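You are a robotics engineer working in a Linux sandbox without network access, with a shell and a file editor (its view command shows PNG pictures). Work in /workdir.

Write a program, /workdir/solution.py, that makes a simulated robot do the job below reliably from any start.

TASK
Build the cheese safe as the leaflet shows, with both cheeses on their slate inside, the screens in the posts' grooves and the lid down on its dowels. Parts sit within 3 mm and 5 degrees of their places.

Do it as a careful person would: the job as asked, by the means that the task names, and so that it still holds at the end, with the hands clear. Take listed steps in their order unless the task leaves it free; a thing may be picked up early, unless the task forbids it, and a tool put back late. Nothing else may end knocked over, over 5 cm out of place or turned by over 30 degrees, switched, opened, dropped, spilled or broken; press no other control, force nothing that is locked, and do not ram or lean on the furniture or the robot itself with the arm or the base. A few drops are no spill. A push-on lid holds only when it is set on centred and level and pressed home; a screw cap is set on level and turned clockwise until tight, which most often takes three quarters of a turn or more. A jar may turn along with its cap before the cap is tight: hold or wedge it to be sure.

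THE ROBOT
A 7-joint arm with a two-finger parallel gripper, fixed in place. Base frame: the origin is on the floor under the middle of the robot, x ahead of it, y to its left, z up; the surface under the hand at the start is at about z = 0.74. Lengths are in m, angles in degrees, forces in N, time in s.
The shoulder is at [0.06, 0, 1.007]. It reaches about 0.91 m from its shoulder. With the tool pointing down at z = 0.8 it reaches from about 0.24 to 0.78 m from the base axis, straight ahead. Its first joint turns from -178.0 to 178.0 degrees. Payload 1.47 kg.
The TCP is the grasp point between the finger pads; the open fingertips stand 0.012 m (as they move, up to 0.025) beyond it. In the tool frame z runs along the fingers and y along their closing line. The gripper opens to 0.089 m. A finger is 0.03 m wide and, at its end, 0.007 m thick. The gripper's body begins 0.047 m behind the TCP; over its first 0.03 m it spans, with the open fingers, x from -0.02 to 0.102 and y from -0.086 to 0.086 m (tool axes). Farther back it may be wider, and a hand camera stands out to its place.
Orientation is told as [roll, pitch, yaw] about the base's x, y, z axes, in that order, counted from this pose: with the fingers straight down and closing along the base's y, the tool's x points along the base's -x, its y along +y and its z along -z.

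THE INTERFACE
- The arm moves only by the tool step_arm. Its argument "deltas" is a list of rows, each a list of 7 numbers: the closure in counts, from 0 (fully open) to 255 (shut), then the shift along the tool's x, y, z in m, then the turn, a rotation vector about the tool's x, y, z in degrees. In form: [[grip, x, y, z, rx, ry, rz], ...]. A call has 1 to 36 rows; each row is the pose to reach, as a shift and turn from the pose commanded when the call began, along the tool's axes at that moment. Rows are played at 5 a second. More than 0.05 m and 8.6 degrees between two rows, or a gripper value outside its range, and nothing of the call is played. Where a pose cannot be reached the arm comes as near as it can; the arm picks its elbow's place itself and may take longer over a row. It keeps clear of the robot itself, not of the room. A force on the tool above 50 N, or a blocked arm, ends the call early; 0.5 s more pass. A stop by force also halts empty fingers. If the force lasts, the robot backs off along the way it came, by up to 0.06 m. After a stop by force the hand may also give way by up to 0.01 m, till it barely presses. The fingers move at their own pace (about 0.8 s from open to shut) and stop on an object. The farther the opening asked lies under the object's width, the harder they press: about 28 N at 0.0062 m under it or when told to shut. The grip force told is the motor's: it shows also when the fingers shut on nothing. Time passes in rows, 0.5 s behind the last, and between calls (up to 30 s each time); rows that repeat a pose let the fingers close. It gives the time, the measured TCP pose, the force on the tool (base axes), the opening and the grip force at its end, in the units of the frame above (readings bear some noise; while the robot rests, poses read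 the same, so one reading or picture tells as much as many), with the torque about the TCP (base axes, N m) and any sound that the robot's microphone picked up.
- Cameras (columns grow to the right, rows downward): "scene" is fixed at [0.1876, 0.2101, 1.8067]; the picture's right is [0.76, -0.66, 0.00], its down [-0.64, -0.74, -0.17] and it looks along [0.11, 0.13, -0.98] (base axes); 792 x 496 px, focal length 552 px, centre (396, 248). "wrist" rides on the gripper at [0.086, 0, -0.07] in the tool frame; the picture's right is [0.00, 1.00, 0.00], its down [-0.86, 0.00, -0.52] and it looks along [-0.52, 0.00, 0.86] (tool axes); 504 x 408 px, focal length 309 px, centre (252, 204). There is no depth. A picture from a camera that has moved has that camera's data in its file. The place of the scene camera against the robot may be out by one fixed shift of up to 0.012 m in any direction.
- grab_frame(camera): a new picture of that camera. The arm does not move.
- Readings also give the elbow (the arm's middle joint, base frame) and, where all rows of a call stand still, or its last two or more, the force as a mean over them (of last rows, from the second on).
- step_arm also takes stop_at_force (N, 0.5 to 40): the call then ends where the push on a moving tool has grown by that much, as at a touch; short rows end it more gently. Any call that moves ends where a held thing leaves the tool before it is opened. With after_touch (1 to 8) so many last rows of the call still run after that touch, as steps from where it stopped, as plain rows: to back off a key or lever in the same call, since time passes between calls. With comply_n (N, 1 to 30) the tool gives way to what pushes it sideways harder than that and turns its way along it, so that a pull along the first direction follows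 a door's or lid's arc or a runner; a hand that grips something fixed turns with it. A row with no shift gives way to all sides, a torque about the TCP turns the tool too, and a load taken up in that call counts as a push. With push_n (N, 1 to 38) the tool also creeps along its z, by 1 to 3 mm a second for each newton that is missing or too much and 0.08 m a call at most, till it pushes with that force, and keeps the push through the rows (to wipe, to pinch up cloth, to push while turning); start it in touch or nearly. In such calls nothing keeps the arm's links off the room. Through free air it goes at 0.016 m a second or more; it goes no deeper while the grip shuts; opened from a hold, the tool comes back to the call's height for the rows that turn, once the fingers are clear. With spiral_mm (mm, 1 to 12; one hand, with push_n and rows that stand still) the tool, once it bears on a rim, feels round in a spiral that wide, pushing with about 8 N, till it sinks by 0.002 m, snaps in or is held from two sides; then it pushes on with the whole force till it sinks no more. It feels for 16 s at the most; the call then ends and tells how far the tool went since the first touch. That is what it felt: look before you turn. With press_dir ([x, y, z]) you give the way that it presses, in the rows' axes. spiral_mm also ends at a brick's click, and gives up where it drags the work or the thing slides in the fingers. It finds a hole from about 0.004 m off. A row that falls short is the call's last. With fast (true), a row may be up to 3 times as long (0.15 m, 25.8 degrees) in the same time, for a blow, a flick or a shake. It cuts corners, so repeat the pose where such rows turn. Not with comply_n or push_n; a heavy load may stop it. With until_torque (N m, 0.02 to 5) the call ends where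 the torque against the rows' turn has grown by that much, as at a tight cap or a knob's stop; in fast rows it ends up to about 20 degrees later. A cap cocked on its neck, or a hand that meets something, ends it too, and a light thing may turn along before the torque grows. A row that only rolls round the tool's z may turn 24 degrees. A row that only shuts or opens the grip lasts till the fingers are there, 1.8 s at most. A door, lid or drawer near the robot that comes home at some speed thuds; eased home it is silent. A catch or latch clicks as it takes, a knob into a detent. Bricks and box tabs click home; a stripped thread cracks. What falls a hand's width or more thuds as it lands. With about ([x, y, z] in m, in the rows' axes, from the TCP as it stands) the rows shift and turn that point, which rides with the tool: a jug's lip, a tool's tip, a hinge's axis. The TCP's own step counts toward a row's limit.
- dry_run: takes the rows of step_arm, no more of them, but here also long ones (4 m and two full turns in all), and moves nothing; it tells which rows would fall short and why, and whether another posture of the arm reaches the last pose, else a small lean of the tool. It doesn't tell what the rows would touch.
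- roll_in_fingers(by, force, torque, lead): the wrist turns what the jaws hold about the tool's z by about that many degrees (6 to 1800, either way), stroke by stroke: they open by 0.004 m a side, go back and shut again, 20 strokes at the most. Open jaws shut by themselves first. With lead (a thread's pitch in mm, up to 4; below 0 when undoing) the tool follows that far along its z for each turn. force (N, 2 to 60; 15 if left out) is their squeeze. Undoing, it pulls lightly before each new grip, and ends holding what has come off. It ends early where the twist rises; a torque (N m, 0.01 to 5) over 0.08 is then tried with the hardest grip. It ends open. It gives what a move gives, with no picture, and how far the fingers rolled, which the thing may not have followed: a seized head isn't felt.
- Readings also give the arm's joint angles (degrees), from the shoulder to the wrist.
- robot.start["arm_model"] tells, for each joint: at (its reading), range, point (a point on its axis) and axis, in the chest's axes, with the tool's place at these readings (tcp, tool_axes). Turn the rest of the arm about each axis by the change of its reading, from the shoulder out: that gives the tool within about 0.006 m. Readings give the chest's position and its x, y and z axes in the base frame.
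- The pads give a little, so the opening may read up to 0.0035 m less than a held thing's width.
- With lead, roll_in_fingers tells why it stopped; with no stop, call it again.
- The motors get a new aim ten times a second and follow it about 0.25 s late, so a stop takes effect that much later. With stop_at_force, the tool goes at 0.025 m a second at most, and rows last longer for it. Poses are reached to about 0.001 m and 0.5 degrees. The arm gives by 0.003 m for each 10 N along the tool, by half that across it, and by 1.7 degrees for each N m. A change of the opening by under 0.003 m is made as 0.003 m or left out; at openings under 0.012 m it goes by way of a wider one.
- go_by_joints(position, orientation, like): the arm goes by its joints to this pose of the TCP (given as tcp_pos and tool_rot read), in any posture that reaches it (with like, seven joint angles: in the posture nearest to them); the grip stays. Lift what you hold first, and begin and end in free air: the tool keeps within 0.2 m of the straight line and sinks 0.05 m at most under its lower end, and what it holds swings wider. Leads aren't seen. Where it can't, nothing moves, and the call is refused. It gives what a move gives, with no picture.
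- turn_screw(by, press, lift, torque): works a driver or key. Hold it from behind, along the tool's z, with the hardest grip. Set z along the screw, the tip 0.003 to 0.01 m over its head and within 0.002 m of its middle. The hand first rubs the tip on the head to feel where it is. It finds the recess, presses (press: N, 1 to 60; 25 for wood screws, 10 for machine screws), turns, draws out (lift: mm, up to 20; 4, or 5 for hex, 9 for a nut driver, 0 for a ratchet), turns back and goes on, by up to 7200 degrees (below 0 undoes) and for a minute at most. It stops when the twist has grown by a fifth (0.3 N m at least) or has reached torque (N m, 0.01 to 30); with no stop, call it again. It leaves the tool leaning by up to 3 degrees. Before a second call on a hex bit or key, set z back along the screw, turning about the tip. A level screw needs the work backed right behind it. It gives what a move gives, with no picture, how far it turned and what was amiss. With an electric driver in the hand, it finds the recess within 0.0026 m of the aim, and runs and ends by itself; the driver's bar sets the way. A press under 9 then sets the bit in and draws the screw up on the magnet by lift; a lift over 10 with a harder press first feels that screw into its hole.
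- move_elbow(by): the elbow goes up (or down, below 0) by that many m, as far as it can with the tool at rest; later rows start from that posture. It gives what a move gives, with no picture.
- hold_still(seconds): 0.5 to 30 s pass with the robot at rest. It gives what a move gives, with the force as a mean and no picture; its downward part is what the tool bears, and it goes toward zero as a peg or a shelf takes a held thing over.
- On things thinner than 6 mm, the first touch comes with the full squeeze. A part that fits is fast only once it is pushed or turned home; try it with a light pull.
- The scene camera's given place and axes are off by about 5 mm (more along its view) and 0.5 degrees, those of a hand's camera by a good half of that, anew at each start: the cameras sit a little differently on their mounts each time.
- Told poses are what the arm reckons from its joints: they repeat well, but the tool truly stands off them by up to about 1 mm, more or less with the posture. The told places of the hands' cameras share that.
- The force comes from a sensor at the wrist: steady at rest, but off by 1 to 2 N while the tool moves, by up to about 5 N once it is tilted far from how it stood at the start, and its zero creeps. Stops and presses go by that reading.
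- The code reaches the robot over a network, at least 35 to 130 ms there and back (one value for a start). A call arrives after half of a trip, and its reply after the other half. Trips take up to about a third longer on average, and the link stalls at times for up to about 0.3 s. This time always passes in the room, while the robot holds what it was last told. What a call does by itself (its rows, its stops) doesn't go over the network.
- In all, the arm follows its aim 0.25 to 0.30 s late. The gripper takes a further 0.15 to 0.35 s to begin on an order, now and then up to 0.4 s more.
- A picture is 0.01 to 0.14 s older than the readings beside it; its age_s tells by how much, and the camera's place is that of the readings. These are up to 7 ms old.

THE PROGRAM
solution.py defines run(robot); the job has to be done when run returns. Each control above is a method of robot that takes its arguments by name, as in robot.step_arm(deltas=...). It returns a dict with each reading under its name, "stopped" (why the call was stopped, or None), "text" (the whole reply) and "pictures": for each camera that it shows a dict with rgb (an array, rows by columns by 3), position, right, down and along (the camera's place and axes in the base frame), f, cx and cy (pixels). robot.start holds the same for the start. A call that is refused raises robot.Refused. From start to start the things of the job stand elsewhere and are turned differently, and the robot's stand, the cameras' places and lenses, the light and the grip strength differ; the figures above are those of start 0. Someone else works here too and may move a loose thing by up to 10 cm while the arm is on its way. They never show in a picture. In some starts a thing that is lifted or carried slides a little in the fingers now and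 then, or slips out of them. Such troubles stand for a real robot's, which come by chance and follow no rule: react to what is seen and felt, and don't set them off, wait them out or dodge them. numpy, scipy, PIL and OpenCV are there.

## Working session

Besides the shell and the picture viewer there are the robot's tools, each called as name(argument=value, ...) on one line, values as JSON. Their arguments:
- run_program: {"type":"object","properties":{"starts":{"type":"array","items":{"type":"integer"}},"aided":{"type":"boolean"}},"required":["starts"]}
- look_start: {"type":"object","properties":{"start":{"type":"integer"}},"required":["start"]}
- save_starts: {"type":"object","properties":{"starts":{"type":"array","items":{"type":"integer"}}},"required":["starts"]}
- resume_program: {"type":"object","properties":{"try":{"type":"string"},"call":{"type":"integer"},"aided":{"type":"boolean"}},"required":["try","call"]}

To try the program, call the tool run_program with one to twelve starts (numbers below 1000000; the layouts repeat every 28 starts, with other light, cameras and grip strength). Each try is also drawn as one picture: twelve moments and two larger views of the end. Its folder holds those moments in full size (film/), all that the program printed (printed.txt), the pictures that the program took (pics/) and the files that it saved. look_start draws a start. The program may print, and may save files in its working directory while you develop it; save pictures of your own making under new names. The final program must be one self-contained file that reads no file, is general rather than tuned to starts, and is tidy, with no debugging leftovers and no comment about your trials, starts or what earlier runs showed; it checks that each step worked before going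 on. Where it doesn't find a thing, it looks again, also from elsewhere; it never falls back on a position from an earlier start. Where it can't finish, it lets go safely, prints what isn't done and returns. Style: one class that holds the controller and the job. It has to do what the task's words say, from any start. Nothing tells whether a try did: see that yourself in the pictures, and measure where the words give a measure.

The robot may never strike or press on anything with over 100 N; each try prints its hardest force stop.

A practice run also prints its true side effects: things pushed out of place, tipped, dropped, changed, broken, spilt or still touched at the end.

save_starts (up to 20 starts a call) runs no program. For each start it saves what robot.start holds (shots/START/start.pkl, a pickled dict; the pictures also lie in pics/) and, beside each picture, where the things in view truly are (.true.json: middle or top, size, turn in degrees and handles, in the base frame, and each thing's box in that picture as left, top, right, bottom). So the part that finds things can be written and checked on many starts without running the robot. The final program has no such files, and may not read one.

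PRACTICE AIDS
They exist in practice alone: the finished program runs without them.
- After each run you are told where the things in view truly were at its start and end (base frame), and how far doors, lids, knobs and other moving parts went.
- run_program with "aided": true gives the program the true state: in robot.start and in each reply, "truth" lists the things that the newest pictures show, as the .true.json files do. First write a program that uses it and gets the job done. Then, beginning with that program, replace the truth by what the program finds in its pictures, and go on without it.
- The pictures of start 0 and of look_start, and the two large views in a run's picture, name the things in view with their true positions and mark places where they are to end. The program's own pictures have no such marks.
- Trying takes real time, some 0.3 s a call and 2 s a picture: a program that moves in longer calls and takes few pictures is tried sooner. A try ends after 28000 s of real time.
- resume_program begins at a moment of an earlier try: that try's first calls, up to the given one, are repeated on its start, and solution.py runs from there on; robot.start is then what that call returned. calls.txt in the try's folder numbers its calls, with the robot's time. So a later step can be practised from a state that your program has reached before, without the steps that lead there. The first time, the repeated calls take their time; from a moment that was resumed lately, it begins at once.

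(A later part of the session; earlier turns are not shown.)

```bash
cd /workdir && cat build.sh && wc -l src/*.py && cat src/a_head.py src/b_shapes.py
```

```text
#!/bin/bash
# build.sh [final | drop "names" each "only"]
cd /workdir; cat src/[a-e]_*.py > final.py
if [ "$1" = final ]; then cp final.py solution.py
elif [ "$1" = drop ]; then (cat final.py; echo "DROP_NAMES, DROP_EACH, DROP_ONLY = '$2'.split(), $3, '$4'.split()"; cat src/y_drop.py src/z_dev.py) > solution.py
else cat final.py src/z_dev.py > solution.py; fi
python -c "import ast;ast.parse(open('solution.py').read())" && wc -l final.py
  140 src/a_head.py
  211 src/b_shapes.py
  261 src/c_vision.py
  157 src/d_parts.py
  693 src/e_job.py
   23 src/y_drop.py
   72 src/z_dev.py
 1557 total
"""Builds the cheese safe: posts, slate, cheeses, screens and lid, in the leaflet's order.

Every part is found by laying a shape model over the wrist camera's pictures: first by its
colours, then by its edges. Poses are 4x4 matrices in the robot's base frame.
"""
from functools import cache
from itertools import islice
from types import SimpleNamespace

import cv2
import numpy as np
from numpy.linalg import inv, norm
from scipy.ndimage import gaussian_filter1d, maximum_filter1d
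from scipy.spatial import ConvexHull, KDTree
from scipy.spatial.transform import Rotation

TABLE = 0.74
SHOULDER = np.array([0.06, 0.0, 1.007])
FULL_OPENING = 0.0889
DOWN = np.diag([-1.0, 1.0, -1.0, 1.0])
CORNERS = np.array([(1, 1), (-1, 1), (-1, -1), (1, -1)])


# ---------------------------------------------------------------- poses

def pose(x=0.0, y=0.0, z=0.0, yaw=0.0, pitch=0.0, roll=0.0):
    T = np.eye(4)
    T[:3, :3] = Rotation.from_euler("xyz", [roll, pitch, yaw], degrees=True).as_matrix()
    T[:3, 3] = x, y, z
    return T


def motion(steps):
    """Poses from rows of a shift (m) and a rotation vector (degrees)."""
    steps = np.asarray(steps, float)
    T = np.tile(np.eye(4), steps.shape[:-1] + (1, 1))
    T[..., :3, :3] = Rotation.from_rotvec(steps[..., 3:], degrees=True).as_matrix()
    T[..., :3, 3] = steps[..., :3]
    return T


def step_between(A, B):
    """Shift and rotation vector, in the axes of A, that lead from A to B."""
    D = inv(A) @ B
    return np.r_[D[:3, 3], Rotation.from_matrix(D[:3, :3]).as_rotvec(degrees=True)]


def apply(T, points):
    return points @ np.swapaxes(T[..., :3, :3], -1, -2) + T[..., None, :3, 3]


def raised(T, by):
    return pose(z=by) @ T


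def at_height(T, z):
    return raised(T, z - T[2, 3])


def backed_off(tool, by):
    """The tool drawn back as nearly upward as the gap between its fingers runs."""
    way = (0, 0, 1) - tool[2, 1] * tool[:3, 1]
    return pose(*by * way / norm(way)) @ tool


def wrap(angle, period=360):
    return (angle + period / 2) % period - period / 2


def azimuth(T):
    return np.degrees(np.arctan2(T[1, 3], T[0, 3] - SHOULDER[0]))


def radius(T):
    return np.hypot(T[0, 3] - SHOULDER[0], T[1, 3])


def heading(T):
    return np.degrees(np.arctan2(-T[0, 1], T[1, 1]))


def distance(A, B):
    return norm(A[:3, 3] - B[:3, 3])


def tilt(T):
    return np.degrees(np.arccos(min(1.0, abs(T[2, 2]))))


def twist(T):
    """Angle of the last joint for this pose of the tool."""
    return wrap(azimuth(T) - heading(T) - 180)


def stretch(T):
    """How far upper arm and forearm must span for this pose of the tool."""
    d = T[:3, 3] - 0.247 * T[:3, 2] - SHOULDER
    along = d @ T[:3, 2]
    return np.hypot(along, norm(d - along * T[:3, 2]) - 0.076)


def polar(r, bearing, z, roll=0.0, lean=0.0):
    """Tool pose by distance and bearing from the arm's axis, last joint and outward lean."""
    return pose(SHOULDER[0], yaw=bearing) @ pose(r, 0, z, pitch=-lean) @ pose(yaw=-roll - 180) @ DOWN


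def over_table(r, bearing):
    """A pose of the tool high over the table, in which the camera looks straight down."""
    return polar(np.clip(r, 0.36, 0.6), bearing, 1.11, lean=28)


def line(A, B, pace):
    """Poses from A (left out) to B, at most pace m and 8 degrees apart."""
    step = step_between(A, B)
    count = int(max(1, np.ceil(norm(step[:3]) / pace), np.ceil(norm(step[3:]) / 8)))
    return list(A @ motion(np.outer(np.arange(1, count + 1) / count, step)))


def to_polar(T):
    """Radius, bearing, height, last joint and lean (a rotation vector) of a pose of the tool."""
    upright = polar(radius(T), azimuth(T), T[2, 3], twist(T))
    return np.r_[radius(T), azimuth(T), T[2, 3], twist(T), step_between(upright, T)[3:]]


def swing(A, B):
    """Poses from A (left out) to B round the arm's axis, the last joint staying within its range."""
    def tucked_in(c):
        return np.r_[min(c[0], 0.63), c[1:4], c[4:] * 33 / max(33, norm(c[4:]))]
    a, b = to_polar(A), to_polar(B)
    stations = [a, tucked_in(a), tucked_in(b), b]
    poses = []
    for p, q in zip(stations, stations[1:]):
        d = q - p
        length = norm([d[0], d[2], np.radians(d[1]) * max(p[0], q[0])])
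        count = int(np.ceil(max(length / 0.04, norm([d[1] - d[3], *d[4:]]) / 7.5)))
        for k in range(1, count + 1):
            c = p + d * k / count
            poses.append(polar(*c[:4]) @ motion(np.r_[0, 0, 0, c[4:]]))
    return poses


# ---------------------------------------------------------------- shapes

YELLOW, WOOD, GREEN, GREY, WHITE, ORANGE, DARK, FLOOR, GROOVE = range(9)
MESH = None


def ring(z, *size, at=(0.0, 0.0), count=24):
    """Points of a level circle (one size) or the corners of a level rectangle (two half sizes)."""
    angles = np.arange(count) * 2 * np.pi / count
    xy = size[0] * np.c_[np.cos(angles), np.sin(angles)] if len(size) == 1 else CORNERS * size
    return np.c_[xy + at, np.full(len(xy), z)]


def along(a, b, spacing):
    count = int(np.ceil(norm(np.subtract(b, a)) / spacing))
    return a + np.outer((np.arange(count) + 0.5) / count, np.subtract(b, a))


def outline(corners, spacing):
    return np.vstack([along(a, b, spacing) for a, b in zip(corners, np.roll(corners, -1, 0))])


def block(colour, z0, z1, *size, at=(0.0, 0.0)):
    return colour, ring(z0, *size, at=at), ring(z1, *size, at=at)


def shape(solids, probes, holes=(), spacing=0.003, short_spacing=0.003):
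    """A part made of convex solids, with the points of its edges and its colour probes.

    A solid is a colour and the rings that span it; a hole is a ring in a wooden top face.
    A probe is a colour, a weight (below 0: that colour must not be seen) and its points.
    """
    hulls = [(colour, ConvexHull(np.vstack(rings))) for colour, *rings in solids]
    planes = [np.unique(hull.equations.round(6), axis=0) for _, hull in hulls]
    rows = []

    def add_edge(a, b, first, second, colour, own):
        points = along(a, b, spacing if norm(b - a) > 0.013 else short_spacing)
        for k, (other, _) in enumerate(hulls):
            if k != own and other == colour:
                points = points[(points @ planes[k][:, :3].T + planes[k][:, 3]).max(1) > 2e-4]
        rows.extend(np.r_[p, (b - a) / norm(b - a), first, second, colour] for p in points)

    for own, (colour, hull) in enumerate(hulls):
        normals = hull.equations[:, :3]
        for i, neighbours in enumerate(hull.neighbors):
            for j in neighbours:
                if colour is not MESH and i < j and normals[i] @ normals[j] < 0.9999:
                    a, b = hull.points[np.intersect1d(hull.simplices[i], hull.simplices[j])]
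                    add_edge(a, b, normals[i], normals[j], colour, own)
    for rim in holes:
        for a, b in zip(rim, np.roll(rim, -1, 0)):
            inward = rim.mean(0) - (a + b) / 2
            for p in along(a, b, spacing / 2):
                rows.append(np.r_[p, (b - a) / norm(b - a), 0, 0, 1, 0.001 * inward / norm(inward) - (0, 0, 1), WOOD])
    rows = np.array(rows)
    return SimpleNamespace(
        points=rows[:, :3], tangents=rows[:, 3:6], faces=rows[:, 6:12].reshape(-1, 2, 3),
        colours=rows[:, 12].astype(int), planes=np.vstack(planes),
        first_planes=np.cumsum([0] + [len(p) for p in planes[:-1]]),
        corners=np.vstack([hull.points for _, hull in hulls]), probes=probes)


def group(members):
    """One shape made of several, each given with its pose in the group."""
    starts = np.cumsum([0] + [len(m.planes) for m, _ in members])
    return SimpleNamespace(
        points=np.vstack([apply(T, m.points) for m, T in members]),
        tangents=np.vstack([m.tangents @ T[:3, :3].T for m, T in members]),
        faces=np.vstack([m.faces @ T[:3, :3].T for m, T in members]),
        colours=np.concatenate([m.colours for m, _ in members]),
        planes=np.vstack([m.planes @ inv(T) for m, T in members]),
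        first_planes=np.concatenate([m.first_planes + n for (m, _), n in zip(members, starts)]),
        corners=np.vstack([apply(T, m.corners) for m, T in members]),
        probes=[(colour, weight * (0.4 if k else 1), apply(T, points))
                for k, (m, T) in enumerate(members) for colour, weight, points in m.probes])


def board_probes(half_x, half_y, z, colour, margin=0.007):
    """The colour just inside a board's outline, and none of it just outside."""
    return [(colour, 1, outline(ring(z, half_x - margin, half_y - margin), 0.02)),
            (colour, -1, outline(ring(z / 2, half_x + 1.5 * margin, half_y + 1.5 * margin), 0.02))]


SOCKETS = CORNERS * (0.085, 0.065)
HOLDER_SOCKETS = [(x, 0.0) for x in (-0.087, -0.029, 0.029, 0.087)]
RACK_SLOTS = (-0.06, -0.02, 0.02, 0.06)
RACK_WALLS = (-0.0716, -0.04, 0.0, 0.04, 0.0716)
BOARD = 0.02
POST_BODY, POST_TOP, TENON = 0.115, 0.1275, 0.012
SCREEN_HEIGHT, RACK_FLOOR, RACK_TOP = 0.1133, 0.008, 0.028
SLATE_THICKNESS = 0.006


def base_shape():
    return shape(
        [block(WOOD, 0, BOARD, 0.1081, 0.0881)],
        board_probes(0.108, 0.088, BOARD, WOOD) + [(GREEN, -1, outline(ring(BOARD, 0.055, 0.035), 0.02))],
        [ring(BOARD, 0.0071, 0.0071, at=at) for at in SOCKETS], 0.004)


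def holder_shape():
    return shape([block(WOOD, 0, BOARD, 0.115, 0.032)], board_probes(0.115, 0.032, BOARD, WOOD),
                 [ring(BOARD, 0.0077, 0.0077, at=at) for at in HOLDER_SOCKETS])


def post_shape():
    """The origin is at the shoulder, where the tenon begins."""
    ribs = [(WOOD, ring(0, 0.0044, 0.0044, at=c * 0.00765), ring(0.1095, 0.0044, 0.0044, at=c * 0.00765),
             ring(POST_BODY, 0.0026, 0.0026, at=c * 0.00775)) for c in CORNERS]
    return shape(
        ribs + [block(WOOD, 0, POST_BODY, 0.006, 0.006),
                (WOOD, ring(POST_BODY, 0.005), ring(0.1237, 0.005), ring(POST_TOP, 0.0028)),
                (WOOD, ring(0, 0.007, 0.007), ring(-0.008, 0.007, 0.007), ring(-TENON, 0.005, 0.005))],
        [(WOOD, 1, np.vstack([along((*c * 0.007, 0.02), (*c * 0.007, 0.125), 0.021) for c in CORNERS]))],
        spacing=0.004, short_spacing=0.0015)


def screen_shape(half):
    rail, top, middle = 0.016, SCREEN_HEIGHT, half - 0.008
    stiles = [(GREEN, ring(0, 0.0065, 0.0019, at=at), ring(0.004, 0.008, 0.003, at=at),
               ring(top - 0.004, 0.008, 0.003, at=at), ring(top, 0.0065, 0.0019, at=at))
              for at in ((-middle, 0), (middle, 0))]
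    frame = np.array([(-middle, 0, 0.03), (-middle, 0, top - 0.006), (middle, 0, top - 0.006), (middle, 0, 0.03)])
    return shape(
        stiles + [block(GREEN, 0, rail, half - 0.0145, 0.003), block(GREEN, top - rail, top, half - 0.0145, 0.003),
                  block(MESH, rail, top - rail, half - rail, 0.0003)],
        [(GREEN, 1, np.vstack([along(a, b, 0.012) for a, b in zip(frame, frame[1:])])),
         (GREEN, -0.5, np.vstack([along((x, 0, 0.06), (x, 0, top), 0.012) for x in (-half - 0.01, half + 0.01)]))],
        spacing=0.005, short_spacing=0.0005)


def rack_shape():
    walls = [block(WOOD, RACK_FLOOR, RACK_TOP, 0.045, 0.0084 if abs(y) > 0.06 else 0.0167, at=(0, y)) for y in RACK_WALLS]
    return shape([block(WOOD, 0, RACK_FLOOR, 0.082, 0.080)] + walls,
                 [(YELLOW, -1, outline(ring(RACK_FLOOR, 0.076, 0.074), 0.02))])


def slate_shape():
    return shape(
        [block(GREY, 0, SLATE_THICKNESS, 0.0676, 0.0466), block(WOOD, SLATE_THICKNESS, 0.051, 0.007),
         (WOOD, ring(0.0495, 0.007), ring(0.0525, 0.009), ring(0.068, 0.009), ring(0.071, 0.006))],
        board_probes(0.068, 0.047, SLATE_THICKNESS, GREY, 0.006) + [(WOOD, 0.7, along((0, 0, 0.02), (0, 0, 0.07), 0.01))])


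def cheese_probes(colour, z, inside, outside):
    return [(colour, 1, np.vstack([inside, inside * (0.4, 0.4, 1)])),
            (colour, -0.7, outside), (YELLOW, 0.3, outside * (1, 1, 0) + (0, 0, z))]


def round_shape():
    return shape([(WHITE, ring(0, 0.0195), ring(0.0026, 0.0222), ring(0.0262, 0.0222), ring(0.031, 0.0182))],
                 cheese_probes(WHITE, 0.015, ring(0.02, 0.017, count=12), ring(0.015, 0.034, count=16)))


def square_shape():
    def section(z, half):
        return np.vstack([ring(z, half, half - 0.003), ring(z, half - 0.003, half)])
    return shape([(ORANGE, section(0, 0.018), section(0.003, 0.0205), section(0.0222, 0.0207), section(0.0252, 0.0187))],
                 cheese_probes(ORANGE, 0.013, outline(ring(0.018, 0.017, 0.017), 0.008),
                               outline(ring(0.013, 0.029, 0.029), 0.011)))


def lid_shape():
    return shape(
        [block(WOOD, 0, 0.010, 0.1077, 0.0877), (GREEN, ring(0.010, 0.0739, 0.0539), ring(0.018, 0.04, 0.02)),
         (WOOD, ring(0.023, 0.013), ring(0.0255, 0.0149), ring(0.0405, 0.0149), ring(0.0433, 0.0127))],
        board_probes(0.108, 0.088, 0.010, WOOD) + [
            (GREEN, 1.5, outline(ring(0.012, 0.067, 0.047), 0.02)), (WOOD, 1, outline(ring(0.010, 0.081, 0.061), 0.02))],
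        [ring(0.010, 0.006, at=at, count=12) for at in SOCKETS], 0.004)


def finger_boxes(opening):
    """Corners of the fingers' links in the tool's frame, from the tips back."""
    gap = opening / 2
    tip = 0.025 - 0.013 * (opening / FULL_OPENING) ** 2
    levels = ((tip, gap, gap + 0.008), (tip - 0.04, gap, gap + 0.016), (tip - 0.052, gap + 0.002, gap + 0.021),
              (tip - 0.065, gap + 0.002, gap + 0.044))
    return [np.array([(x, side * y, z) for x in (-0.015, 0.015) for z, *span in pair for y in span])
            for side in (-1, 1) for pair in zip(levels, levels[1:])]


def finger_points(opening):
    """Points all over the fingers, closer together along them than the thinnest part is thick."""
    sections = [box[[0, 1, 5, 4]] * (1 - k) + box[[2, 3, 7, 6]] * k for box in finger_boxes(opening)
                for k in np.linspace(0, 1, int(norm(box[3] - box[1]) / 0.005) + 1)]
    return np.vstack([points for section in sections for points in (section, outline(section, 0.016))])


@cache
def hand_points(opening):
    """Points all over the side of the hand that meets things first, and between its pads, in the tool's frame."""
    gap = [outline(ring(z, 0.015, opening / 2 + 0.001), 0.005) for z in (0.019, 0.005, -0.01)]
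    palm = [outline(ring(-0.047, 0.028 * k, 0.05 * k), 0.008) for k in (0.5, 1)]
    camera = [outline(ring(-0.047, 0.018 * k, 0.02 * k, at=(0.084, 0)), 0.008) for k in (0.5, 1)]
    wrist = [ring(z, 0.06, count=48) for z in (-0.085, -0.11, -0.135, -0.16, -0.19, -0.22)]
    forearm = [ring(z, size, count=48) for z in (-0.25, -0.28, -0.31) for size in (0.06, 0.09, 0.12)]
    return np.vstack([finger_points(opening)] + gap + palm + camera + wrist + forearm)


def clearance(points, model, T, margin=0.0):
    """How near each point comes to the part at T, widened by the margin (below 0: inside it)."""
    depths = apply(inv(T), points) @ model.planes[:, :3].T + model.planes[:, 3]
    return np.maximum.reduceat(depths - margin * norm(model.planes[:, :2], axis=1), model.first_planes, 1).min(1)


def displacement(model, A, B):
    """The farthest that any corner of the part moves between two poses."""
    return norm(apply(A, model.corners) - apply(B, model.corners), axis=1).max()
```

```bash
cd /workdir && sed -n 1,420p src/e_job.py
```

```text
class CheeseSafeBuilder:
    """Drives the arm and does the job. A step that goes wrong raises RuntimeError and is tried again."""

    def __init__(self, robot):
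        self.robot = robot
        self.rng = np.random.default_rng(0)
        self.correction, self.calibrated = np.eye(4), False
        self.closure = 0
        self.held = self.in_hand = None
        self.note(robot.start)
        self.aim = self.tool

        self.base = thing("base", base_shape(), play=(0.0015, 0.0015, 0, 0, 0, 0.7))
        self.holder = thing("post holder", holder_shape())
        self.rack = thing("screen rack", rack_shape())
        self.posts = make_posts(self.holder)
        self.slate = make_slate()
        self.cheeses = [make_cheese("round cheese", round_shape(), WHITE, 0.0436, -0.038, 30),
                        make_cheese("square cheese", square_shape(), ORANGE, 0.042, 0.038, 90)]
        kinds = [("short screen", 0.058)] * 2 + [("long screen", 0.078)] * 2
        self.screens = [make_screen(*kind, self.rack, slot) for kind, slot in zip(kinds, RACK_SLOTS)]
        self.lid = make_lid()
        self.parts = [*self.posts, self.slate, *self.cheeses, *self.screens, self.lid]
        self.things = [self.base, self.holder, self.rack, *self.parts]

    # ------------------------------------------------------------ arm

    def note(self, reply):
        self.reading = reply
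        roll, pitch, yaw = reply["tool_rot"]
        self.tool = pose(*reply["tcp_pos"], yaw, pitch, roll) @ DOWN
        if self.held:
            self.held.pose = self.tool @ self.in_hand

    def play(self, poses, **options):
        """Sends the tool through the poses; tells whether it got to the last one."""
        for first in range(0, len(poses), 20):
            batch = poses[first:first + 20]
            rows = [[self.closure, *map(float, step_between(self.aim, T))] for T in batch]
            self.note(self.robot.step_arm(deltas=rows, **options))
            if self.reading["stopped"] or "out of reach" in self.reading["text"]:
                self.aim = self.tool
                return False
            miss = step_between(batch[-1], self.tool)
            self.aim = batch[-1] @ motion(0.3 * miss) if norm(miss[:3]) < 0.002 else batch[-1]
        return True

    def reachable(self, T):
        """The pose, leaned outward about the held part's foot as far as the arm's reach demands."""
        pivot = pose(*(T @ self.in_hand if self.held else T)[:3, 3], azimuth(T))
        for lean in np.arange(0, 45, 0.25):
            leaned = pivot @ pose(pitch=-lean) @ inv(pivot) @ T
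            if stretch(leaned) < REACH:
                break
        return leaned

    def within_reach(self, poses):
        eased = [self.aim]
        for T in poses:
            eased += line(eased[-1], self.reachable(T), 0.048)
        return eased[1:]

    def follow(self, poses):
        """A move through free air, ending at rest."""
        if not self.play(self.within_reach(poses + poses[-1:])):
            raise RuntimeError(f"the arm was stopped ({self.reading['stopped'] or 'out of reach'})")

    def move(self, T, pace=0.03):
        self.follow(line(self.aim, T, pace))

    def feel(self, T, force):
        """A slow move that ends at a touch; tells whether it got all the way."""
        return self.play(self.within_reach(line(self.aim, T, 0.01)), stop_at_force=force)

    def safe_height(self, T):
        """The height at which the tool, turned as in T, and its load pass over everything."""
        top = max([apply(t.pose, t.model.corners)[:, 2].max() for t in self.others(self.held)] + [TABLE + 0.15])
        points = hand_points(0)
        if self.held:
            points = np.vstack([points, apply(self.in_hand, self.held.model.corners)])
        return top + (SLIDE if self.held else 0.025) - (points @ T[2, :3]).min()

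    def mind_posture(self, goal):
        """Keeps the arm from drifting so far from its plain posture that a joint may come to its limit."""
        angles = np.abs(self.reading["joint angles"])
        if max(angles[2], angles[4] - 10) > (50 if self.held else 38):
            self.unwind(over_table(radius(goal), azimuth(goal)))
        elif angles[2] > 20:
            self.note(self.robot.move_elbow(by=0.3))

    def travel(self, goal):
        """Up, round and down to the goal, or straight there if it is close by."""
        step = step_between(self.aim, goal)
        if norm((goal - self.aim)[:2, 3]) < 0.012 and norm(step[3:]) < 10:
            return self.move(goal)
        self.mind_posture(goal)
        height = max(self.safe_height(self.aim), self.safe_height(goal))
        up, over = (at_height(T, max(height, T[2, 3])) for T in (self.aim, goal))
        self.follow(line(self.aim, up, 0.025) + swing(up, over) + line(over, goal, 0.03))

    def unwind(self, T):
        """Goes up, and then by the joints to a pose high over the table, ending in the plain posture."""
        if not any(self.play(self.within_reach(line(self.aim, at_height(self.aim, 1.09), 0.03)))
                   or self.tool[2, 3] > self.safe_height(self.tool) for _ in range(6)):
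            raise RuntimeError("the hand can't be raised")
        angles = Rotation.from_matrix((T @ DOWN)[:3, :3]).as_euler("xyz", degrees=True)
        self.note(self.robot.go_by_joints(position=T[:3, 3].tolist(), orientation=angles.tolist(),
                                          like=[float(azimuth(T)), 10, 0, 90, 0, 80, float(twist(T))]))
        self.aim = self.tool

    def set_opening(self, opening):
        """The fingers go to this opening during the next move."""
        self.closure = int(np.clip(round(255 * (1 - opening / FULL_OPENING)), 0, 255))

    def grip(self, opening):
        self.set_opening(opening)
        self.play([self.aim])

    def holding(self):
        """Whether the part is still between the fingers."""
        opening, force = self.reading["opening"], self.reading["gripper_force"]
        if self.held and not (force > 0.6 and min(self.held.widths) - 0.004 < opening < max(self.held.widths) + 0.012):
            self.held = None
        return self.held is not None

    # ------------------------------------------------------------ eyes

    def look(self):
        picture = self.robot.grab_frame(camera="wrist")["pictures"]["wrist"]
        return make_view(picture, self.tool, self.reading["opening"], self.correction)

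    def members(self, carrier):
        return [t for t in self.things if t.carrier is carrier]

    def others(self, *left_out):
        return [t for t in self.things if t.pose is not None and not any(t is u for u in left_out)]

    def room(self, points, part):
        """How near the points come to each thing but this part."""
        return np.array([clearance(points, t.model, t.pose).min() if norm(t.pose[:3, 3] - points[0]) < 0.45 else 1
                         for t in self.others(part)])

    def shape_of(self, item, whole):
        """The shape to look for, and the things in it: holder and rack always go with what they hold."""
        members = self.members(item) if whole or item is not self.base else []
        places = [m.place if item.pose is None else inv(item.pose) @ m.pose for m in members]
        return group([(item.model, np.eye(4)), *zip((m.model for m in members), places)]), [item, *members]

    def settle(self, item, T):
        """Takes T as the item's pose; what stands in it goes along."""
        for member in self.members(item):
            member.pose = T @ (member.place if item.pose is None else inv(item.pose) @ member.pose)
        item.pose = T

    def match(self, item, starts, views, spread, axes=None, whole=False):
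        """The best edge fit of the item from any of the starting poses, and the share of edges found."""
        model, own = self.shape_of(item, whole)
        others = [(t.model, t.pose) for t in self.others(*own) if distance(t.pose, starts[0]) < 0.3]
        if axes is None:
            axes = pose(*starts[0][:3, 3], heading(starts[0]))
        return max((fit(model, T, views, spread, self.rng, others, axes) for T in starts), key=lambda f: f[1])

    def confirm(self, item, views, play=None, shifts=(0,)):
        """Whether the item is seen about where it was; its pose is brought up to date, at the same height."""
        T, share = self.match(item, [item.pose @ pose(y=y) for y in shifts], views, play or item.play)
        if share < 0.5 or (item is not self.base and share + colour_score(item.model, T[None], views)[0] < 1.05):
            return False
        ray = sum((T - view.camera)[:3, 3] for view in views)
        self.settle(item, pose(*ray * (item.pose - T)[2, 3] / ray[2]) @ T)
        return True

    def sightings(self, item, views, near):
        """Yields fits of the item: at its known places, flat on the table, and in any way it may have fallen."""
        rests = [rest(self.shape_of(item, whole=True)[0], 0, 0)]
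        if item.home is not None:
            rests += item.rests
            for T in (item.home, self.base.pose @ item.seats[0]):
                yield self.match(item, [T], views, item.play)
        centre, span, count = ((0.3, 0.3), 0.6, 80000) if near is None else (near[:2, 3], 0.14, 40000)
        for way in rests:
            def possible(poses):
                cores = apply(poses @ way.attitude, np.array([(0, 0, 0.005)]))[:, 0]
                room = [clearance(cores, t.model, t.pose, 0.008) > 0 for t in self.others(item, *self.members(item))]
                return np.all([norm(cores[:, :2] - SHOULDER[:2], axis=1) < 0.9, *room], 0)
            free = way.height > 0
            spans = (span, span, way.height / 2 + 0.005 * free, way.slope, way.slope, 180)
            spread = (0.005, 0.005, 0.004 * free, 4 * free, 4 * free, 4)
            for guess in search(way.model, pose(*centre, TABLE + way.height / 2), views, spans, self.rng, count, possible):
                level = pose(*guess[:3, 3], heading(guess))
                starts = [T @ pose(yaw=yaw) @ way.attitude for T in [level, guess][:1 + free] for yaw in (0, 25, -25, 90, 180)]
                T, share = self.match(item, starts, views, spread, level, whole=True)
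                if free:
                    T, share = self.match(item, [T, T @ pose(z=0.007, roll=180)], views, spread, level)
                if not self.is_another(item, T) and (not free or self.may_lie(item, T)):
                    colour = colour_score(way.model, (T @ inv(way.attitude))[None], views)[0]
                    yield T, share - 0.08 * free - max(0.0, 0.75 - colour)

    def is_another(self, item, T):
        """Whether most edges of the item at T belong to some other thing."""
        points = apply(T, item.model.points)
        return any((clearance(points, t.model, t.pose) < 0.001).mean() > 0.55 for t in self.others(item))

    def may_lie(self, part, T):
        """Whether the part at T would rest on something without sinking into it."""
        points = apply(T, part.model.points)
        return abs(min(points[:, 2].min() - TABLE, *self.room(points, part))) < 0.006

    def discover(self, item, views, near=None):
        """Looks for an item all over the views, or within a hand's length of a pose."""
        T, share = None, 0.53 if self.calibrated else 0.35
        for sighting in self.sightings(item, views, near):
            if sighting[1] > share + 0.03:
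                T, share = sighting
            if share > 0.8:
                break
        if T is None:
            return False
        if item.pose is not None and item is self.base and abs(wrap(heading(T) - heading(item.pose))) > 90:
            T = T @ pose(yaw=180)
        item.carrier = None
        self.settle(item, T)
        return True

    def overhead(self, r, bearing):
        self.travel(over_table(r - 0.04, bearing))
        return self.look()

    def look_round(self, T):
        """Views of a place from above and from both sides."""
        if not self.held:
            self.set_opening(FULL_OPENING)
        views = [self.overhead(radius(T), azimuth(T))]
        height = max(0.98, self.safe_height(DOWN))
        for roll in (-100, 100):
            self.travel(polar(np.clip(radius(T), 0.34, 0.63), azimuth(T), height, roll) @ pose(0.07))
            views.append(self.look())
        return views

    def sweep(self, r=0.55, bearings=(92, 62, 32, 2, -28)):
        return [self.overhead(r, bearing) for bearing in bearings]

    def find(self, item):
        """Looks for an item round its last place, then over the whole table from two distances."""
        def seen_closely():
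            return item.pose is not None and self.discover(item, self.look_round(item.pose), item.pose)
        sweeps = ((0.48, (-25, -5, 15, 35, 55, 75, 95)), (0.64, (105, 85, 65, 45, 25, 5, -15)))
        if not (seen_closely() or any(self.discover(item, self.sweep(*sweep)) and seen_closely() for sweep in sweeps)):
            raise LookupError(f"the {item.name} is nowhere to be seen")

    def survey(self):
        """Finds the base, corrects the camera's place on it, and then finds the rest."""
        self.set_opening(FULL_OPENING)
        self.unwind(over_table(0.51, 92))
        views = self.sweep()
        if not self.discover(self.base, views):
            self.find(self.base)
        views += self.calibrate(views)
        for item in (self.lid, self.rack, self.slate, self.holder, *self.cheeses):
            if not self.discover(item, views[:5]):
                self.find(item)

    def calibrate(self, earlier):
        """Views the base from three sides, for the camera's true place and for the side with the label."""
        views = []
        for yaws, out, height in (((90, 70, 110), 0.07, 0.97), ((0, 180), 0.04, 0.93), ((-90, -70, -110), 0.07, 0.97)):
            choices = [at_height(self.base.pose, height) @ pose(yaw=yaw) @ pose(out, yaw=180) @ DOWN for yaw in yaws]
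            self.travel(min(choices, key=lambda T: max(abs(twist(T)), 160)))
            views.append(self.look())
        self.correction, self.base.pose, used = camera_correction(self.base.model, self.base.pose, earlier + views, self.rng)
        if used < 3:
            raise LookupError("the base isn't seen clearly")
        self.calibrated = True
        for view in earlier + views:
            view.camera = view.told @ self.correction
        self.base.pose = max((self.base.pose @ pose(yaw=yaw) for yaw in (0, 180)),
                             key=lambda T: label_score(T, earlier + views))
        return views

    def sight(self, part, view):
        """Whether the view agrees with a part that isn't held being about where it was."""
        points, eye = apply(part.pose, part.model.points), view.camera[:3, 3]
        if not part.carrier and np.any([hidden(points, eye, t.model, t.pose) for t in self.others(part)], 0).mean() > 0.5:
            return True
        if part.carrier and not self.confirm(part.carrier, [view]) and part.carrier is not self.base:
            return self.discover(part.carrier, [view], part.carrier.pose) and self.confirm(part, [view])
        return self.confirm(part, [view])

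    def sight_held(self):
        """Measures how the part sits in the fingers, and where the base is."""
        if not self.holding():
            raise RuntimeError("it slipped out")
        part, view = self.held, self.look()
        T, share = self.match(part, [part.pose], [view], part.wobble, view.tool)
        slides = [raised(part.pose, -s) for s in np.arange(0.004, SLIDE + 0.005, 0.005)]
        slid, slid_share = self.match(part, slides, [view], np.add(part.wobble, (0, 0, 0.002, 0, 0, 0)), view.tool)
        if slid_share > share + 0.06:
            T, share = slid, slid_share
        if share < 0.6:
            swung = [view.tool @ pose(z=0.012, pitch=angle) @ pose(z=slide - 0.012) @ self.in_hand
                     for angle in range(-36, 37, 4) for slide in (0, 0.008, 0.016)]
            spread = np.maximum(part.wobble, (0.003, 0.001, 0.003, 0.6, 2, 1))
            T, share = max((T, share), self.match(part, swung, [view], spread, view.tool), key=lambda f: f[1])
        if share > 0.5:
            part.pose, self.in_hand = T, inv(view.tool) @ T
        self.sight_base(part, view)
        return share > 0.5

    def sight_base(self, part, view):
        """Posts and screens are lined up with the base as seen in the same view; other parts hide it."""
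        if part.snug and part is not self.lid:
            self.confirm(self.base, [view])

    def refind_base(self, views):
        if not (self.confirm(self.base, views, (0.005, 0.005, 0, 0, 0, 2)) or self.discover(self.base, views, self.base.pose)):
            self.find(self.base)

    # ------------------------------------------------------------ handling

    def effort(self, tool, part, rise):
        """How awkward a pose of the tool is: for the arm's reach, for its wrist, and for lack of room."""
        lean = np.degrees(np.arccos(np.clip(-tool[2, 2], -1, 1)))
        sideways = np.degrees(np.arcsin((pose(yaw=-azimuth(tool)) @ tool)[1, 2]))
        cost = 500 * max(0.0, stretch(raised(tool, rise)) - REACH, FOLDED - stretch(tool)) + (sideways / 35) ** 4
        cost += (twist(tool) / 180) ** 2 + max(0.0, abs(twist(tool)) - 160 + lean / 3) + (lean / 45) ** 4
        points = apply(tool, hand_points(part.opening))
        room = self.room(points, part)
        cost += 4 * (np.maximum(0, 1 - room / 0.008) ** 2).sum() + BLOCKED * (room.min() < 0)
        return cost + 2000 * max(0.0, TABLE + 0.003 - points[:, 2].min())

    def best_seat(self, part, grasp):
        return min(((self.effort(self.base.pose @ seat @ grasp, part, part.entry / 2), k)
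                    for k, seat in enumerate(part.seats)))

    def stands_too_far(self, part):
        """Whether it is a screen whose top is out of reach for a hand that is in line with it."""
        nearest = min(stretch(part.pose @ grasp) for grasp, cost in part.grasps if cost < 2)
        return "screen" in part.name and part.pose[2, 2] > 0.8 and nearest > REACH + 0.008

    def choose_grasp(self, part):
        """The grasp that suits both taking the part and putting it in its place, and the skew to take it with."""
        fingers, hand = finger_points(part.opening), hand_points(part.opening)
        too_far = self.stands_too_far(part)

        def room(tool):
            points = np.vstack([apply(backed_off(tool, by), hand) for by in (0, 0.015, 0.03, 0.05, 0.07)])
            return min(points[:, 2].min() - TABLE, *self.room(points, part))

        def rated(grasp, skew, cost):
            tool = part.pose @ grasp @ skew
            cost += 8 * sum(norm(step_between(tool, T) / ([0.01] * 3 + [15] * 3)) < 1 for T in part.failed)
            cost += self.effort(tool, part, 0.01) + norm(step_between(self.aim, tool)[3:]) / 400
            return SimpleNamespace(grasp=grasp, skew=skew, tool=tool, cost=cost)

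        def best(options):
            ranked = sorted(options, key=lambda o: o.cost)[:300]
            return list(islice((o for o in ranked if too_far or room(o.tool) > -0.001), 10))

        options = best(rated(grasp, np.eye(4), cost) for grasp, cost in part.grasps if cost == 0 or not too_far)
        if not too_far and (not options or options[0].cost > AWKWARD):
            options = best(options + [
                rated(grasp @ change, skew, cost + more) for change, skew, more in makeshifts() for grasp, cost in part.grasps
                if (part.pose @ grasp @ change @ skew)[2, 2] < -0.3
                and clearance(fingers, part.model, inv(grasp @ change @ skew)).min() > 0.002])
        if not options or (options[0].cost > 2 * BLOCKED and not too_far):
            raise LookupError(f"the hand can't get at the {part.name}")
        choice = min(options, key=lambda o: o.cost + min(AWKWARD, self.best_seat(part, o.grasp)[0]))
        return choice.grasp, choice.skew

    def approach(self, part):
        """Brings the open hand over the part and follows it until it is seen to stay; gives grasp and skew."""
        for _ in range(5):
            if part.lost:
                self.find(part)
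            before, (grasp, skew) = part.pose, self.choose_grasp(part)
            self.set_opening(part.opening)
            self.travel(backed_off(part.pose @ grasp @ skew, 0.07))
            part.lost = not self.sight(part, self.look())
            if not part.lost and distance(before, part.pose) < 0.008:
                return grasp, skew
        raise RuntimeError("it doesn't stay in view")

    def take(self, part):
        """Grips the part and draws it from where it stands."""
        grasp, skew = self.approach(part)
        before, tool = part.pose, part.pose @ grasp @ skew
        part.failed.append(tool)
        if self.stands_too_far(part):
            self.bring_nearer(part, grasp)
        else:
            self.move(backed_off(tool, 0.055))
            if not self.feel(tool, 5) and distance(self.tool, tool) > 0.007:
                raise RuntimeError("the fingers met something")
            if part.place is None and not (self.sight(part, self.look()) and distance(before, part.pose) < 0.003):
                raise RuntimeError("it has moved")
        self.close_on(part, part.pose @ grasp @ skew @ inv(grasp))
        taken_at = self.aim
        if not self.feel(raised(self.aim, part.draw), 15) and self.holding():
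            self.feel(raised(self.aim, part.draw), 25)
        if self.holding() and tilt(skew) < 1 and self.reading["opening"] > max(part.widths) + 0.004:
            self.feel(taken_at, 5)
            self.let_go(part)
            raise RuntimeError("it doesn't lie flat between the fingers")
        part.failed.pop()
        part.carrier = None
        if not self.holding():
            raise RuntimeError("it slipped out")

    def close_on(self, part, T):
        self.in_hand = inv(self.tool) @ T
        width = part.widths[-1 if abs(self.in_hand[1, 2]) > 0.7 else 0]
        for opening in (width + 0.0018, width - 0.0018) if part.soft else (0,):
            self.grip(opening)
        self.held = part
        if not self.holding():
            raise RuntimeError("the fingers didn't get it")

    def slide_to(self, screen, stand, grasp):
        """Lowers the held screen till it stands, and slides the loosened fingers over it to the grasp."""
        self.feel(raised(stand, -0.008) @ inv(self.in_hand), 3)
```

```bash
cd /workdir && sed -n 420,700p src/e_job.py
```

```text
        self.feel(raised(stand, -0.008) @ inv(self.in_hand), 3)
        if not self.holding():
            raise RuntimeError("it slipped out")
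        self.held, screen.pose = None, stand
        self.grip(0.013)
        corners = apply(stand, screen.model.corners)
        self.follow([T @ pose(z=min(0.0, apply(inv(T), corners)[:, 2].min() + 0.035))
                     for T in line(self.aim, stand @ grasp, 0.01)])

    def bring_nearer(self, screen, upright):
        """Pinches a screen that is out of reach for the upright grasp, and stands it on a nearer wall of the rack."""
        top = screen.pose @ pose(z=SCREEN_HEIGHT) @ pose(*-upright[:3, 3]) @ upright
        pinches = [top @ pose(roll=side * lean) @ pose(z=-0.018) for lean in range(45) for side in (1, -1)]
        pinch = next((T for T in pinches if stretch(raised(T, 0.03)) < REACH), None)
        if pinch is None:
            raise LookupError(f"the {screen.name} is out of reach")
        self.move(raised(pinch, 0.03))
        if not self.feel(pinch, 5) and distance(self.tool, pinch) > 0.003:
            raise RuntimeError("the fingers met something")
        self.close_on(screen, pinch @ pose(z=0.018) @ inv(top) @ screen.pose)
        self.move(raised(pinch, 0.03), 0.005)
        screen.carrier = None
        self.confirm(self.rack, [self.look()], shifts=np.arange(-0.028, 0.03, 0.007))
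        stands = [self.rack.pose @ pose(0, y, RACK_TOP, heading(inv(self.rack.pose) @ screen.pose)) for y in RACK_WALLS]
        stand = min(stands, key=lambda T: 100 * max(0, stretch(T @ upright) - REACH + 0.004) + distance(T, screen.pose))
        if distance(stand, screen.pose) > 0.13:
            self.travel(raised(stand, 0.03) @ inv(self.in_hand))
        self.move(raised(stand, 0.012) @ inv(self.in_hand), 0.012)
        self.slide_to(screen, stand, upright)

    def regrip(self, screen):
        """Changes an odd hold on a screen for a better one, at an open spot on the table."""
        hold, spots = inv(self.in_hand), self.open_spots()

        def trouble(way):
            stand, grasp, cost = way
            cost += BLOCKED * (self.room(apply(stand, screen.model.points), screen).min() < 0.01)
            return cost + self.effort(stand @ hold, screen, SLIDE) + self.effort(stand @ grasp, screen, SLIDE)

        stand, grasp, _ = min(((spot @ pose(yaw=yaw) @ attitude, grasp, cost) for attitude, grasp, cost in screen.regrips
                               if grasp[1, 1] * hold[1, 1] > 0 and (attitude @ hold)[2, 2] < -0.3
                               for spot in spots for yaw in range(0, 360, 30)), key=trouble)
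        self.travel(raised(stand, SLIDE) @ hold)
        self.slide_to(screen, stand, grasp)
        self.close_on(screen, stand)

    def open_spots(self):
        """The places within easy reach, between the things on the table, that have most room round them."""
        known = [t.pose for t in self.others(self.held)] + [part.home for part in self.parts]
        spots = np.unique([(*np.round((a + b)[:2, 3] / 0.06) * 0.03, TABLE) for a in known for b in known], axis=0)
        room = np.min([clearance(spots, t.model, at_height(t.pose, TABLE)) for t in self.others(self.held)], 0)
        far_off = np.maximum(0, abs(norm(spots[:, :2] - SHOULDER[:2], axis=1) - 0.48) - 0.1)
        return [pose(*spot) for spot in spots[np.argsort(far_off - room)[:6]]]

    def set_aside(self, part):
        """Lays down a part that can't be built in as it is held, tipping it toward the way it is best taken."""
        up = (self.in_hand @ inv(part.rests[0].attitude))[:3, 2]
        angle = min(62, np.degrees(np.arccos(np.clip(-up[2], -1, 1))))
        axis = np.cross(-up if up[0] < -0.8 else up, (0, 0, -1))
        tip = motion(np.r_[0, 0, 0, angle * axis / (norm(axis) + 1e-9)])
        points = np.vstack([hand_points(part.opening), apply(self.in_hand, part.model.corners)])
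        tip = pose(*-(tip @ self.in_hand)[:2, 3], -apply(tip, points)[:, 2].max()) @ tip
        tool = min((polar(radius(spot), azimuth(spot), TABLE, roll) @ tip
                    for spot in self.open_spots() for roll in range(-120, 121, 30)), key=lambda T: self.effort(T, part, 0.05))
        self.travel(raised(tool, SLIDE))
        self.feel(raised(tool, 0.001), 3)
        self.let_go(part)
        part.lost = True

    def route(self, start, end):
        """Places, 1 cm apart, along a short bent line that keeps away from everything but the two boards."""
        standing = self.others(self.held, self.base, self.holder)
        tree = KDTree(np.vstack([apply(t.pose, t.model.points)[:, :2] for t in standing]))

        def corners(bends):
            return np.stack(np.broadcast_arrays(start, bends[..., :2], bends[..., 2:], end), -2)

        def score(bends):
            legs = np.diff(corners(bends), axis=1)
            places = corners(bends)[:, :3, None] + legs[:, :, None] * np.linspace(0, 1, 16)[:, None]
            crowding = np.maximum(0, 0.045 - tree.query(places, distance_upper_bound=0.05)[0]).mean(-1)
            return -(norm(legs, axis=2) * (1 + 2000 * crowding)).sum(1)

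        straight = np.r_[(2 * start + end) / 3, (start + 2 * end) / 3]
        tries = straight + self.rng.normal(size=(400, 4)) * self.rng.uniform(0, 0.3, (400, 1)) * norm(end - start)
        bent = corners(evolve(score, tries, np.full(4, 0.05 * norm(end - start)), self.rng, 16))
        return np.vstack([along(a, b, 0.01) for a, b in zip(bent, bent[1:])] + [end])

    def carry_low(self, goal):
        """Takes a post to the goal just above the boards, so that it has nowhere to fall from.

        Its foot is looked at before it moves off, once past its socket, and before the base's edge.
        """
        post = self.held
        for leg in range(8):
            if not self.sight_held():
                raise RuntimeError("it isn't seen in the fingers")
            places = self.route(post.pose[:2, 3], goal[:2, 3])
            end = goal @ inv(self.in_hand)
            turn = azimuth(end) - azimuth(self.aim) - twist(end) + twist(self.aim)
            poses = [pose(*xy, goal[2, 3], heading(goal) - turn * left)
                     for xy, left in zip(places, np.linspace(1, 0, len(places)))]
            by_base = [clearance(at_height(T, TABLE)[None, :3, 3], self.base.model, self.base.pose)[0] < 0.025 for T in poses]
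            count = 4 if leg == 0 else by_base.index(True) if by_base.index(True) > 3 else len(poses)
            if self.play(self.within_reach([T @ inv(self.in_hand) for T in poses[:count]]), stop_at_force=3):
                if count >= len(poses):
                    return
        raise RuntimeError("its way is blocked")

    def put(self, part):
        """Carries the held part to its seat, lines it up by sight, seats it and lets go."""
        seat = part.seats[self.best_seat(part, inv(self.in_hand))[1]]

        def tool_at(height):
            return raised(self.base.pose @ seat, height) @ inv(self.in_hand)

        if part.name == "post" and max(tilt(self.aim), tilt(part.pose)) < 4:
            self.carry_low(raised(self.base.pose @ seat, part.entry + 0.001))
        else:
            self.travel(tool_at(part.approach))
            if not self.sight_held():
                raise RuntimeError("it isn't seen in the fingers")
            self.move(tool_at(max(part.entry, part.approach - SLIDE / 2)), 0.015)
        for _ in range(3):
            if not self.feel(tool_at(part.entry), 5):
                self.move(raised(self.aim, 0.01))
            self.sight_held()
            if displacement(part.model, part.pose, self.reachable(tool_at(part.entry)) @ self.in_hand) < 0.001:
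                break
        self.move(tool_at(part.entry), 0.01)
        self.feel(tool_at(-0.0015 * part.push - 0.003), part.push)
        if part.snug and self.tool[2, 3] - tool_at(0)[2, 3] > part.slack:
            self.work_in(part, tool_at)
        if not self.holding():
            raise RuntimeError("it slipped out")
        if abs(self.tool[2, 3] - tool_at(0)[2, 3]) > 2 * part.slack:
            self.move(tool_at(part.approach), 0.01)
            raise RuntimeError("it doesn't go home")
        self.let_go(part)
        part.carrier, part.seat = self.base, seat

    def work_in(self, part, tool_at):
        """The part stopped short of its seat: feels round for the way in, and presses."""
        self.sight_held()
        if self.tool[2, 3] - tool_at(0)[2, 3] > part.slack:
            down = (-self.aim[2, :3]).tolist()
            self.play([self.aim] * 2, push_n=part.push + 6, spiral_mm=3, press_dir=down)
            self.aim = self.tool
            self.feel(tool_at(-0.0015 * part.push - 0.003), part.push)

    def let_go(self, part):
        self.held = None
        self.grip(part.opening)
        self.move(backed_off(self.aim, 0.07), 0.015)

    def sits(self, part, views):
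        """Whether the part, let go of, is seen in its seat."""
        target = self.base.pose @ part.seat
        spread = (0.002, 0.002, 0.002, 0.7, 0.7, 1) if part.snug else (0.002, 0.002, 0, 0, 0, 2)
        part.pose, share = self.match(part, [target], views, spread)
        part.lost = share < 0.5
        off = step_between(target, part.pose)
        part.done = not part.lost and norm(off[:3]) < (0.002 if len(views) == 1 else part.tolerance) and norm(off[3:]) < 3.5
        return part.done

    def misplaced(self, parts):
        """Looks the work over from three sides; gives those of the parts that don't sit right."""
        views = self.look_round(self.base.pose)
        self.refind_base(views)
        return [part for part in parts if not self.sits(part, views)]

    def attempt(self, part):
        """One go at taking a part, putting it in its place and seeing it there; or at getting a better hold."""
        unsure = self.holding() and not self.sight_held()
        if not self.holding():
            self.take(part)
        hold = inv(self.in_hand)
        unfit = unsure or self.best_seat(part, hold)[0] > BLOCKED
        if part.regrips and (unfit or tilt(hold) > 18 or abs(hold[0, 3]) > 0.012):
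            self.regrip(part)
        elif unfit:
            self.set_aside(part)
        else:
            self.put(part)
            view = self.look()
            self.sight_base(part, view)
            if not self.sits(part, [view]):
                self.misplaced([part])

    def regroup(self, part):
        """After a mishap: frees the hand if the part is gone, and sees whether the base has been shifted."""
        if not self.holding():
            self.let_go(part)
            part.lost = True
        if self.held is not self.lid:
            self.refind_base([self.overhead(radius(self.base.pose), azimuth(self.base.pose))])

    def install(self, part):
        """Tries until the part is seen in its place; tells whether it went in at the first go."""
        troubled = False
        for go in range(12):
            try:
                if troubled:
                    self.regroup(part)
                troubled = False
                self.attempt(part)
            except RuntimeError as mishap:
                print(f"{part.name}: {mishap}; trying again")
                troubled = True
            if part.done:
                return go == 0
        raise LookupError(f"the {part.name} won't go into its place")

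    # ------------------------------------------------------------ the job

    def assign_seats(self):
        """Posts and screens each get a place of their own; the far ones are filled first."""
        def far_first(places):
            return sorted(places, key=lambda seats: -radius(self.base.pose @ seats[0]))
        self.posts.sort(key=lambda post: distance(post.pose, self.base.pose))
        corners = far_first([turned(*at, BOARD, 90) for at in SOCKETS])
        ends = far_first([either_way_up(turned(x, 0, BOARD, 180, 90)) for x in (-0.085, 0.085)])
        sides = far_first([either_way_up(turned(0, y, BOARD, 180)) for y in (-0.065, 0.065)])
        for part, seats in zip(self.posts + self.screens, corners + ends + sides):
            part.seats = seats
        for part in self.parts:
            part.home = part.pose

    def review(self):
        """Puts right, in the order of building, whatever has been built in but isn't seen in its place."""
        parts = [self.lid] if self.lid.done else [part for part in self.parts if part.done]
        for _ in range(4):
            wrong = self.misplaced(parts)
            if not wrong:
                return
            self.install(wrong[0])
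        raise LookupError(f"the {wrong[0].name} doesn't stay in its place")

    def build(self, step):
        """One step of the leaflet. The work is looked over at its end and after any mishap.

        A part that has passed is later taken up again only if it has clearly been shifted.
        """
        for part in step:
            if not self.install(part) or part is step[-1]:
                self.review()
        for part in step:
            part.tolerance = 0.0035

    def stand_down(self):
        """Sets down what is still held, and takes the hand up clear of the work."""
        if self.holding():
            self.feel(raised(self.aim, -0.2), 4)
            self.let_go(self.held)
        self.travel(over_table(radius(self.aim), azimuth(self.aim)))

    def run(self):
        try:
            self.survey()
            self.assign_seats()
            for step in (self.posts, [self.slate], self.cheeses, self.screens, [self.lid]):
                self.build(step)
        except (LookupError, RuntimeError, ValueError, self.robot.Refused) as trouble:
            print(f"Stopped: {trouble}.")
        try:
            self.stand_down()
        except (RuntimeError, self.robot.Refused) as trouble:
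            print(f"The hand may not be clear: {trouble}.")
        left = [part.name for part in self.parts if not part.done]
        print("Not in place: " + ", ".join(left) if left else "The cheese safe is built.")


def run(robot):
    CheeseSafeBuilder(robot).run()
```

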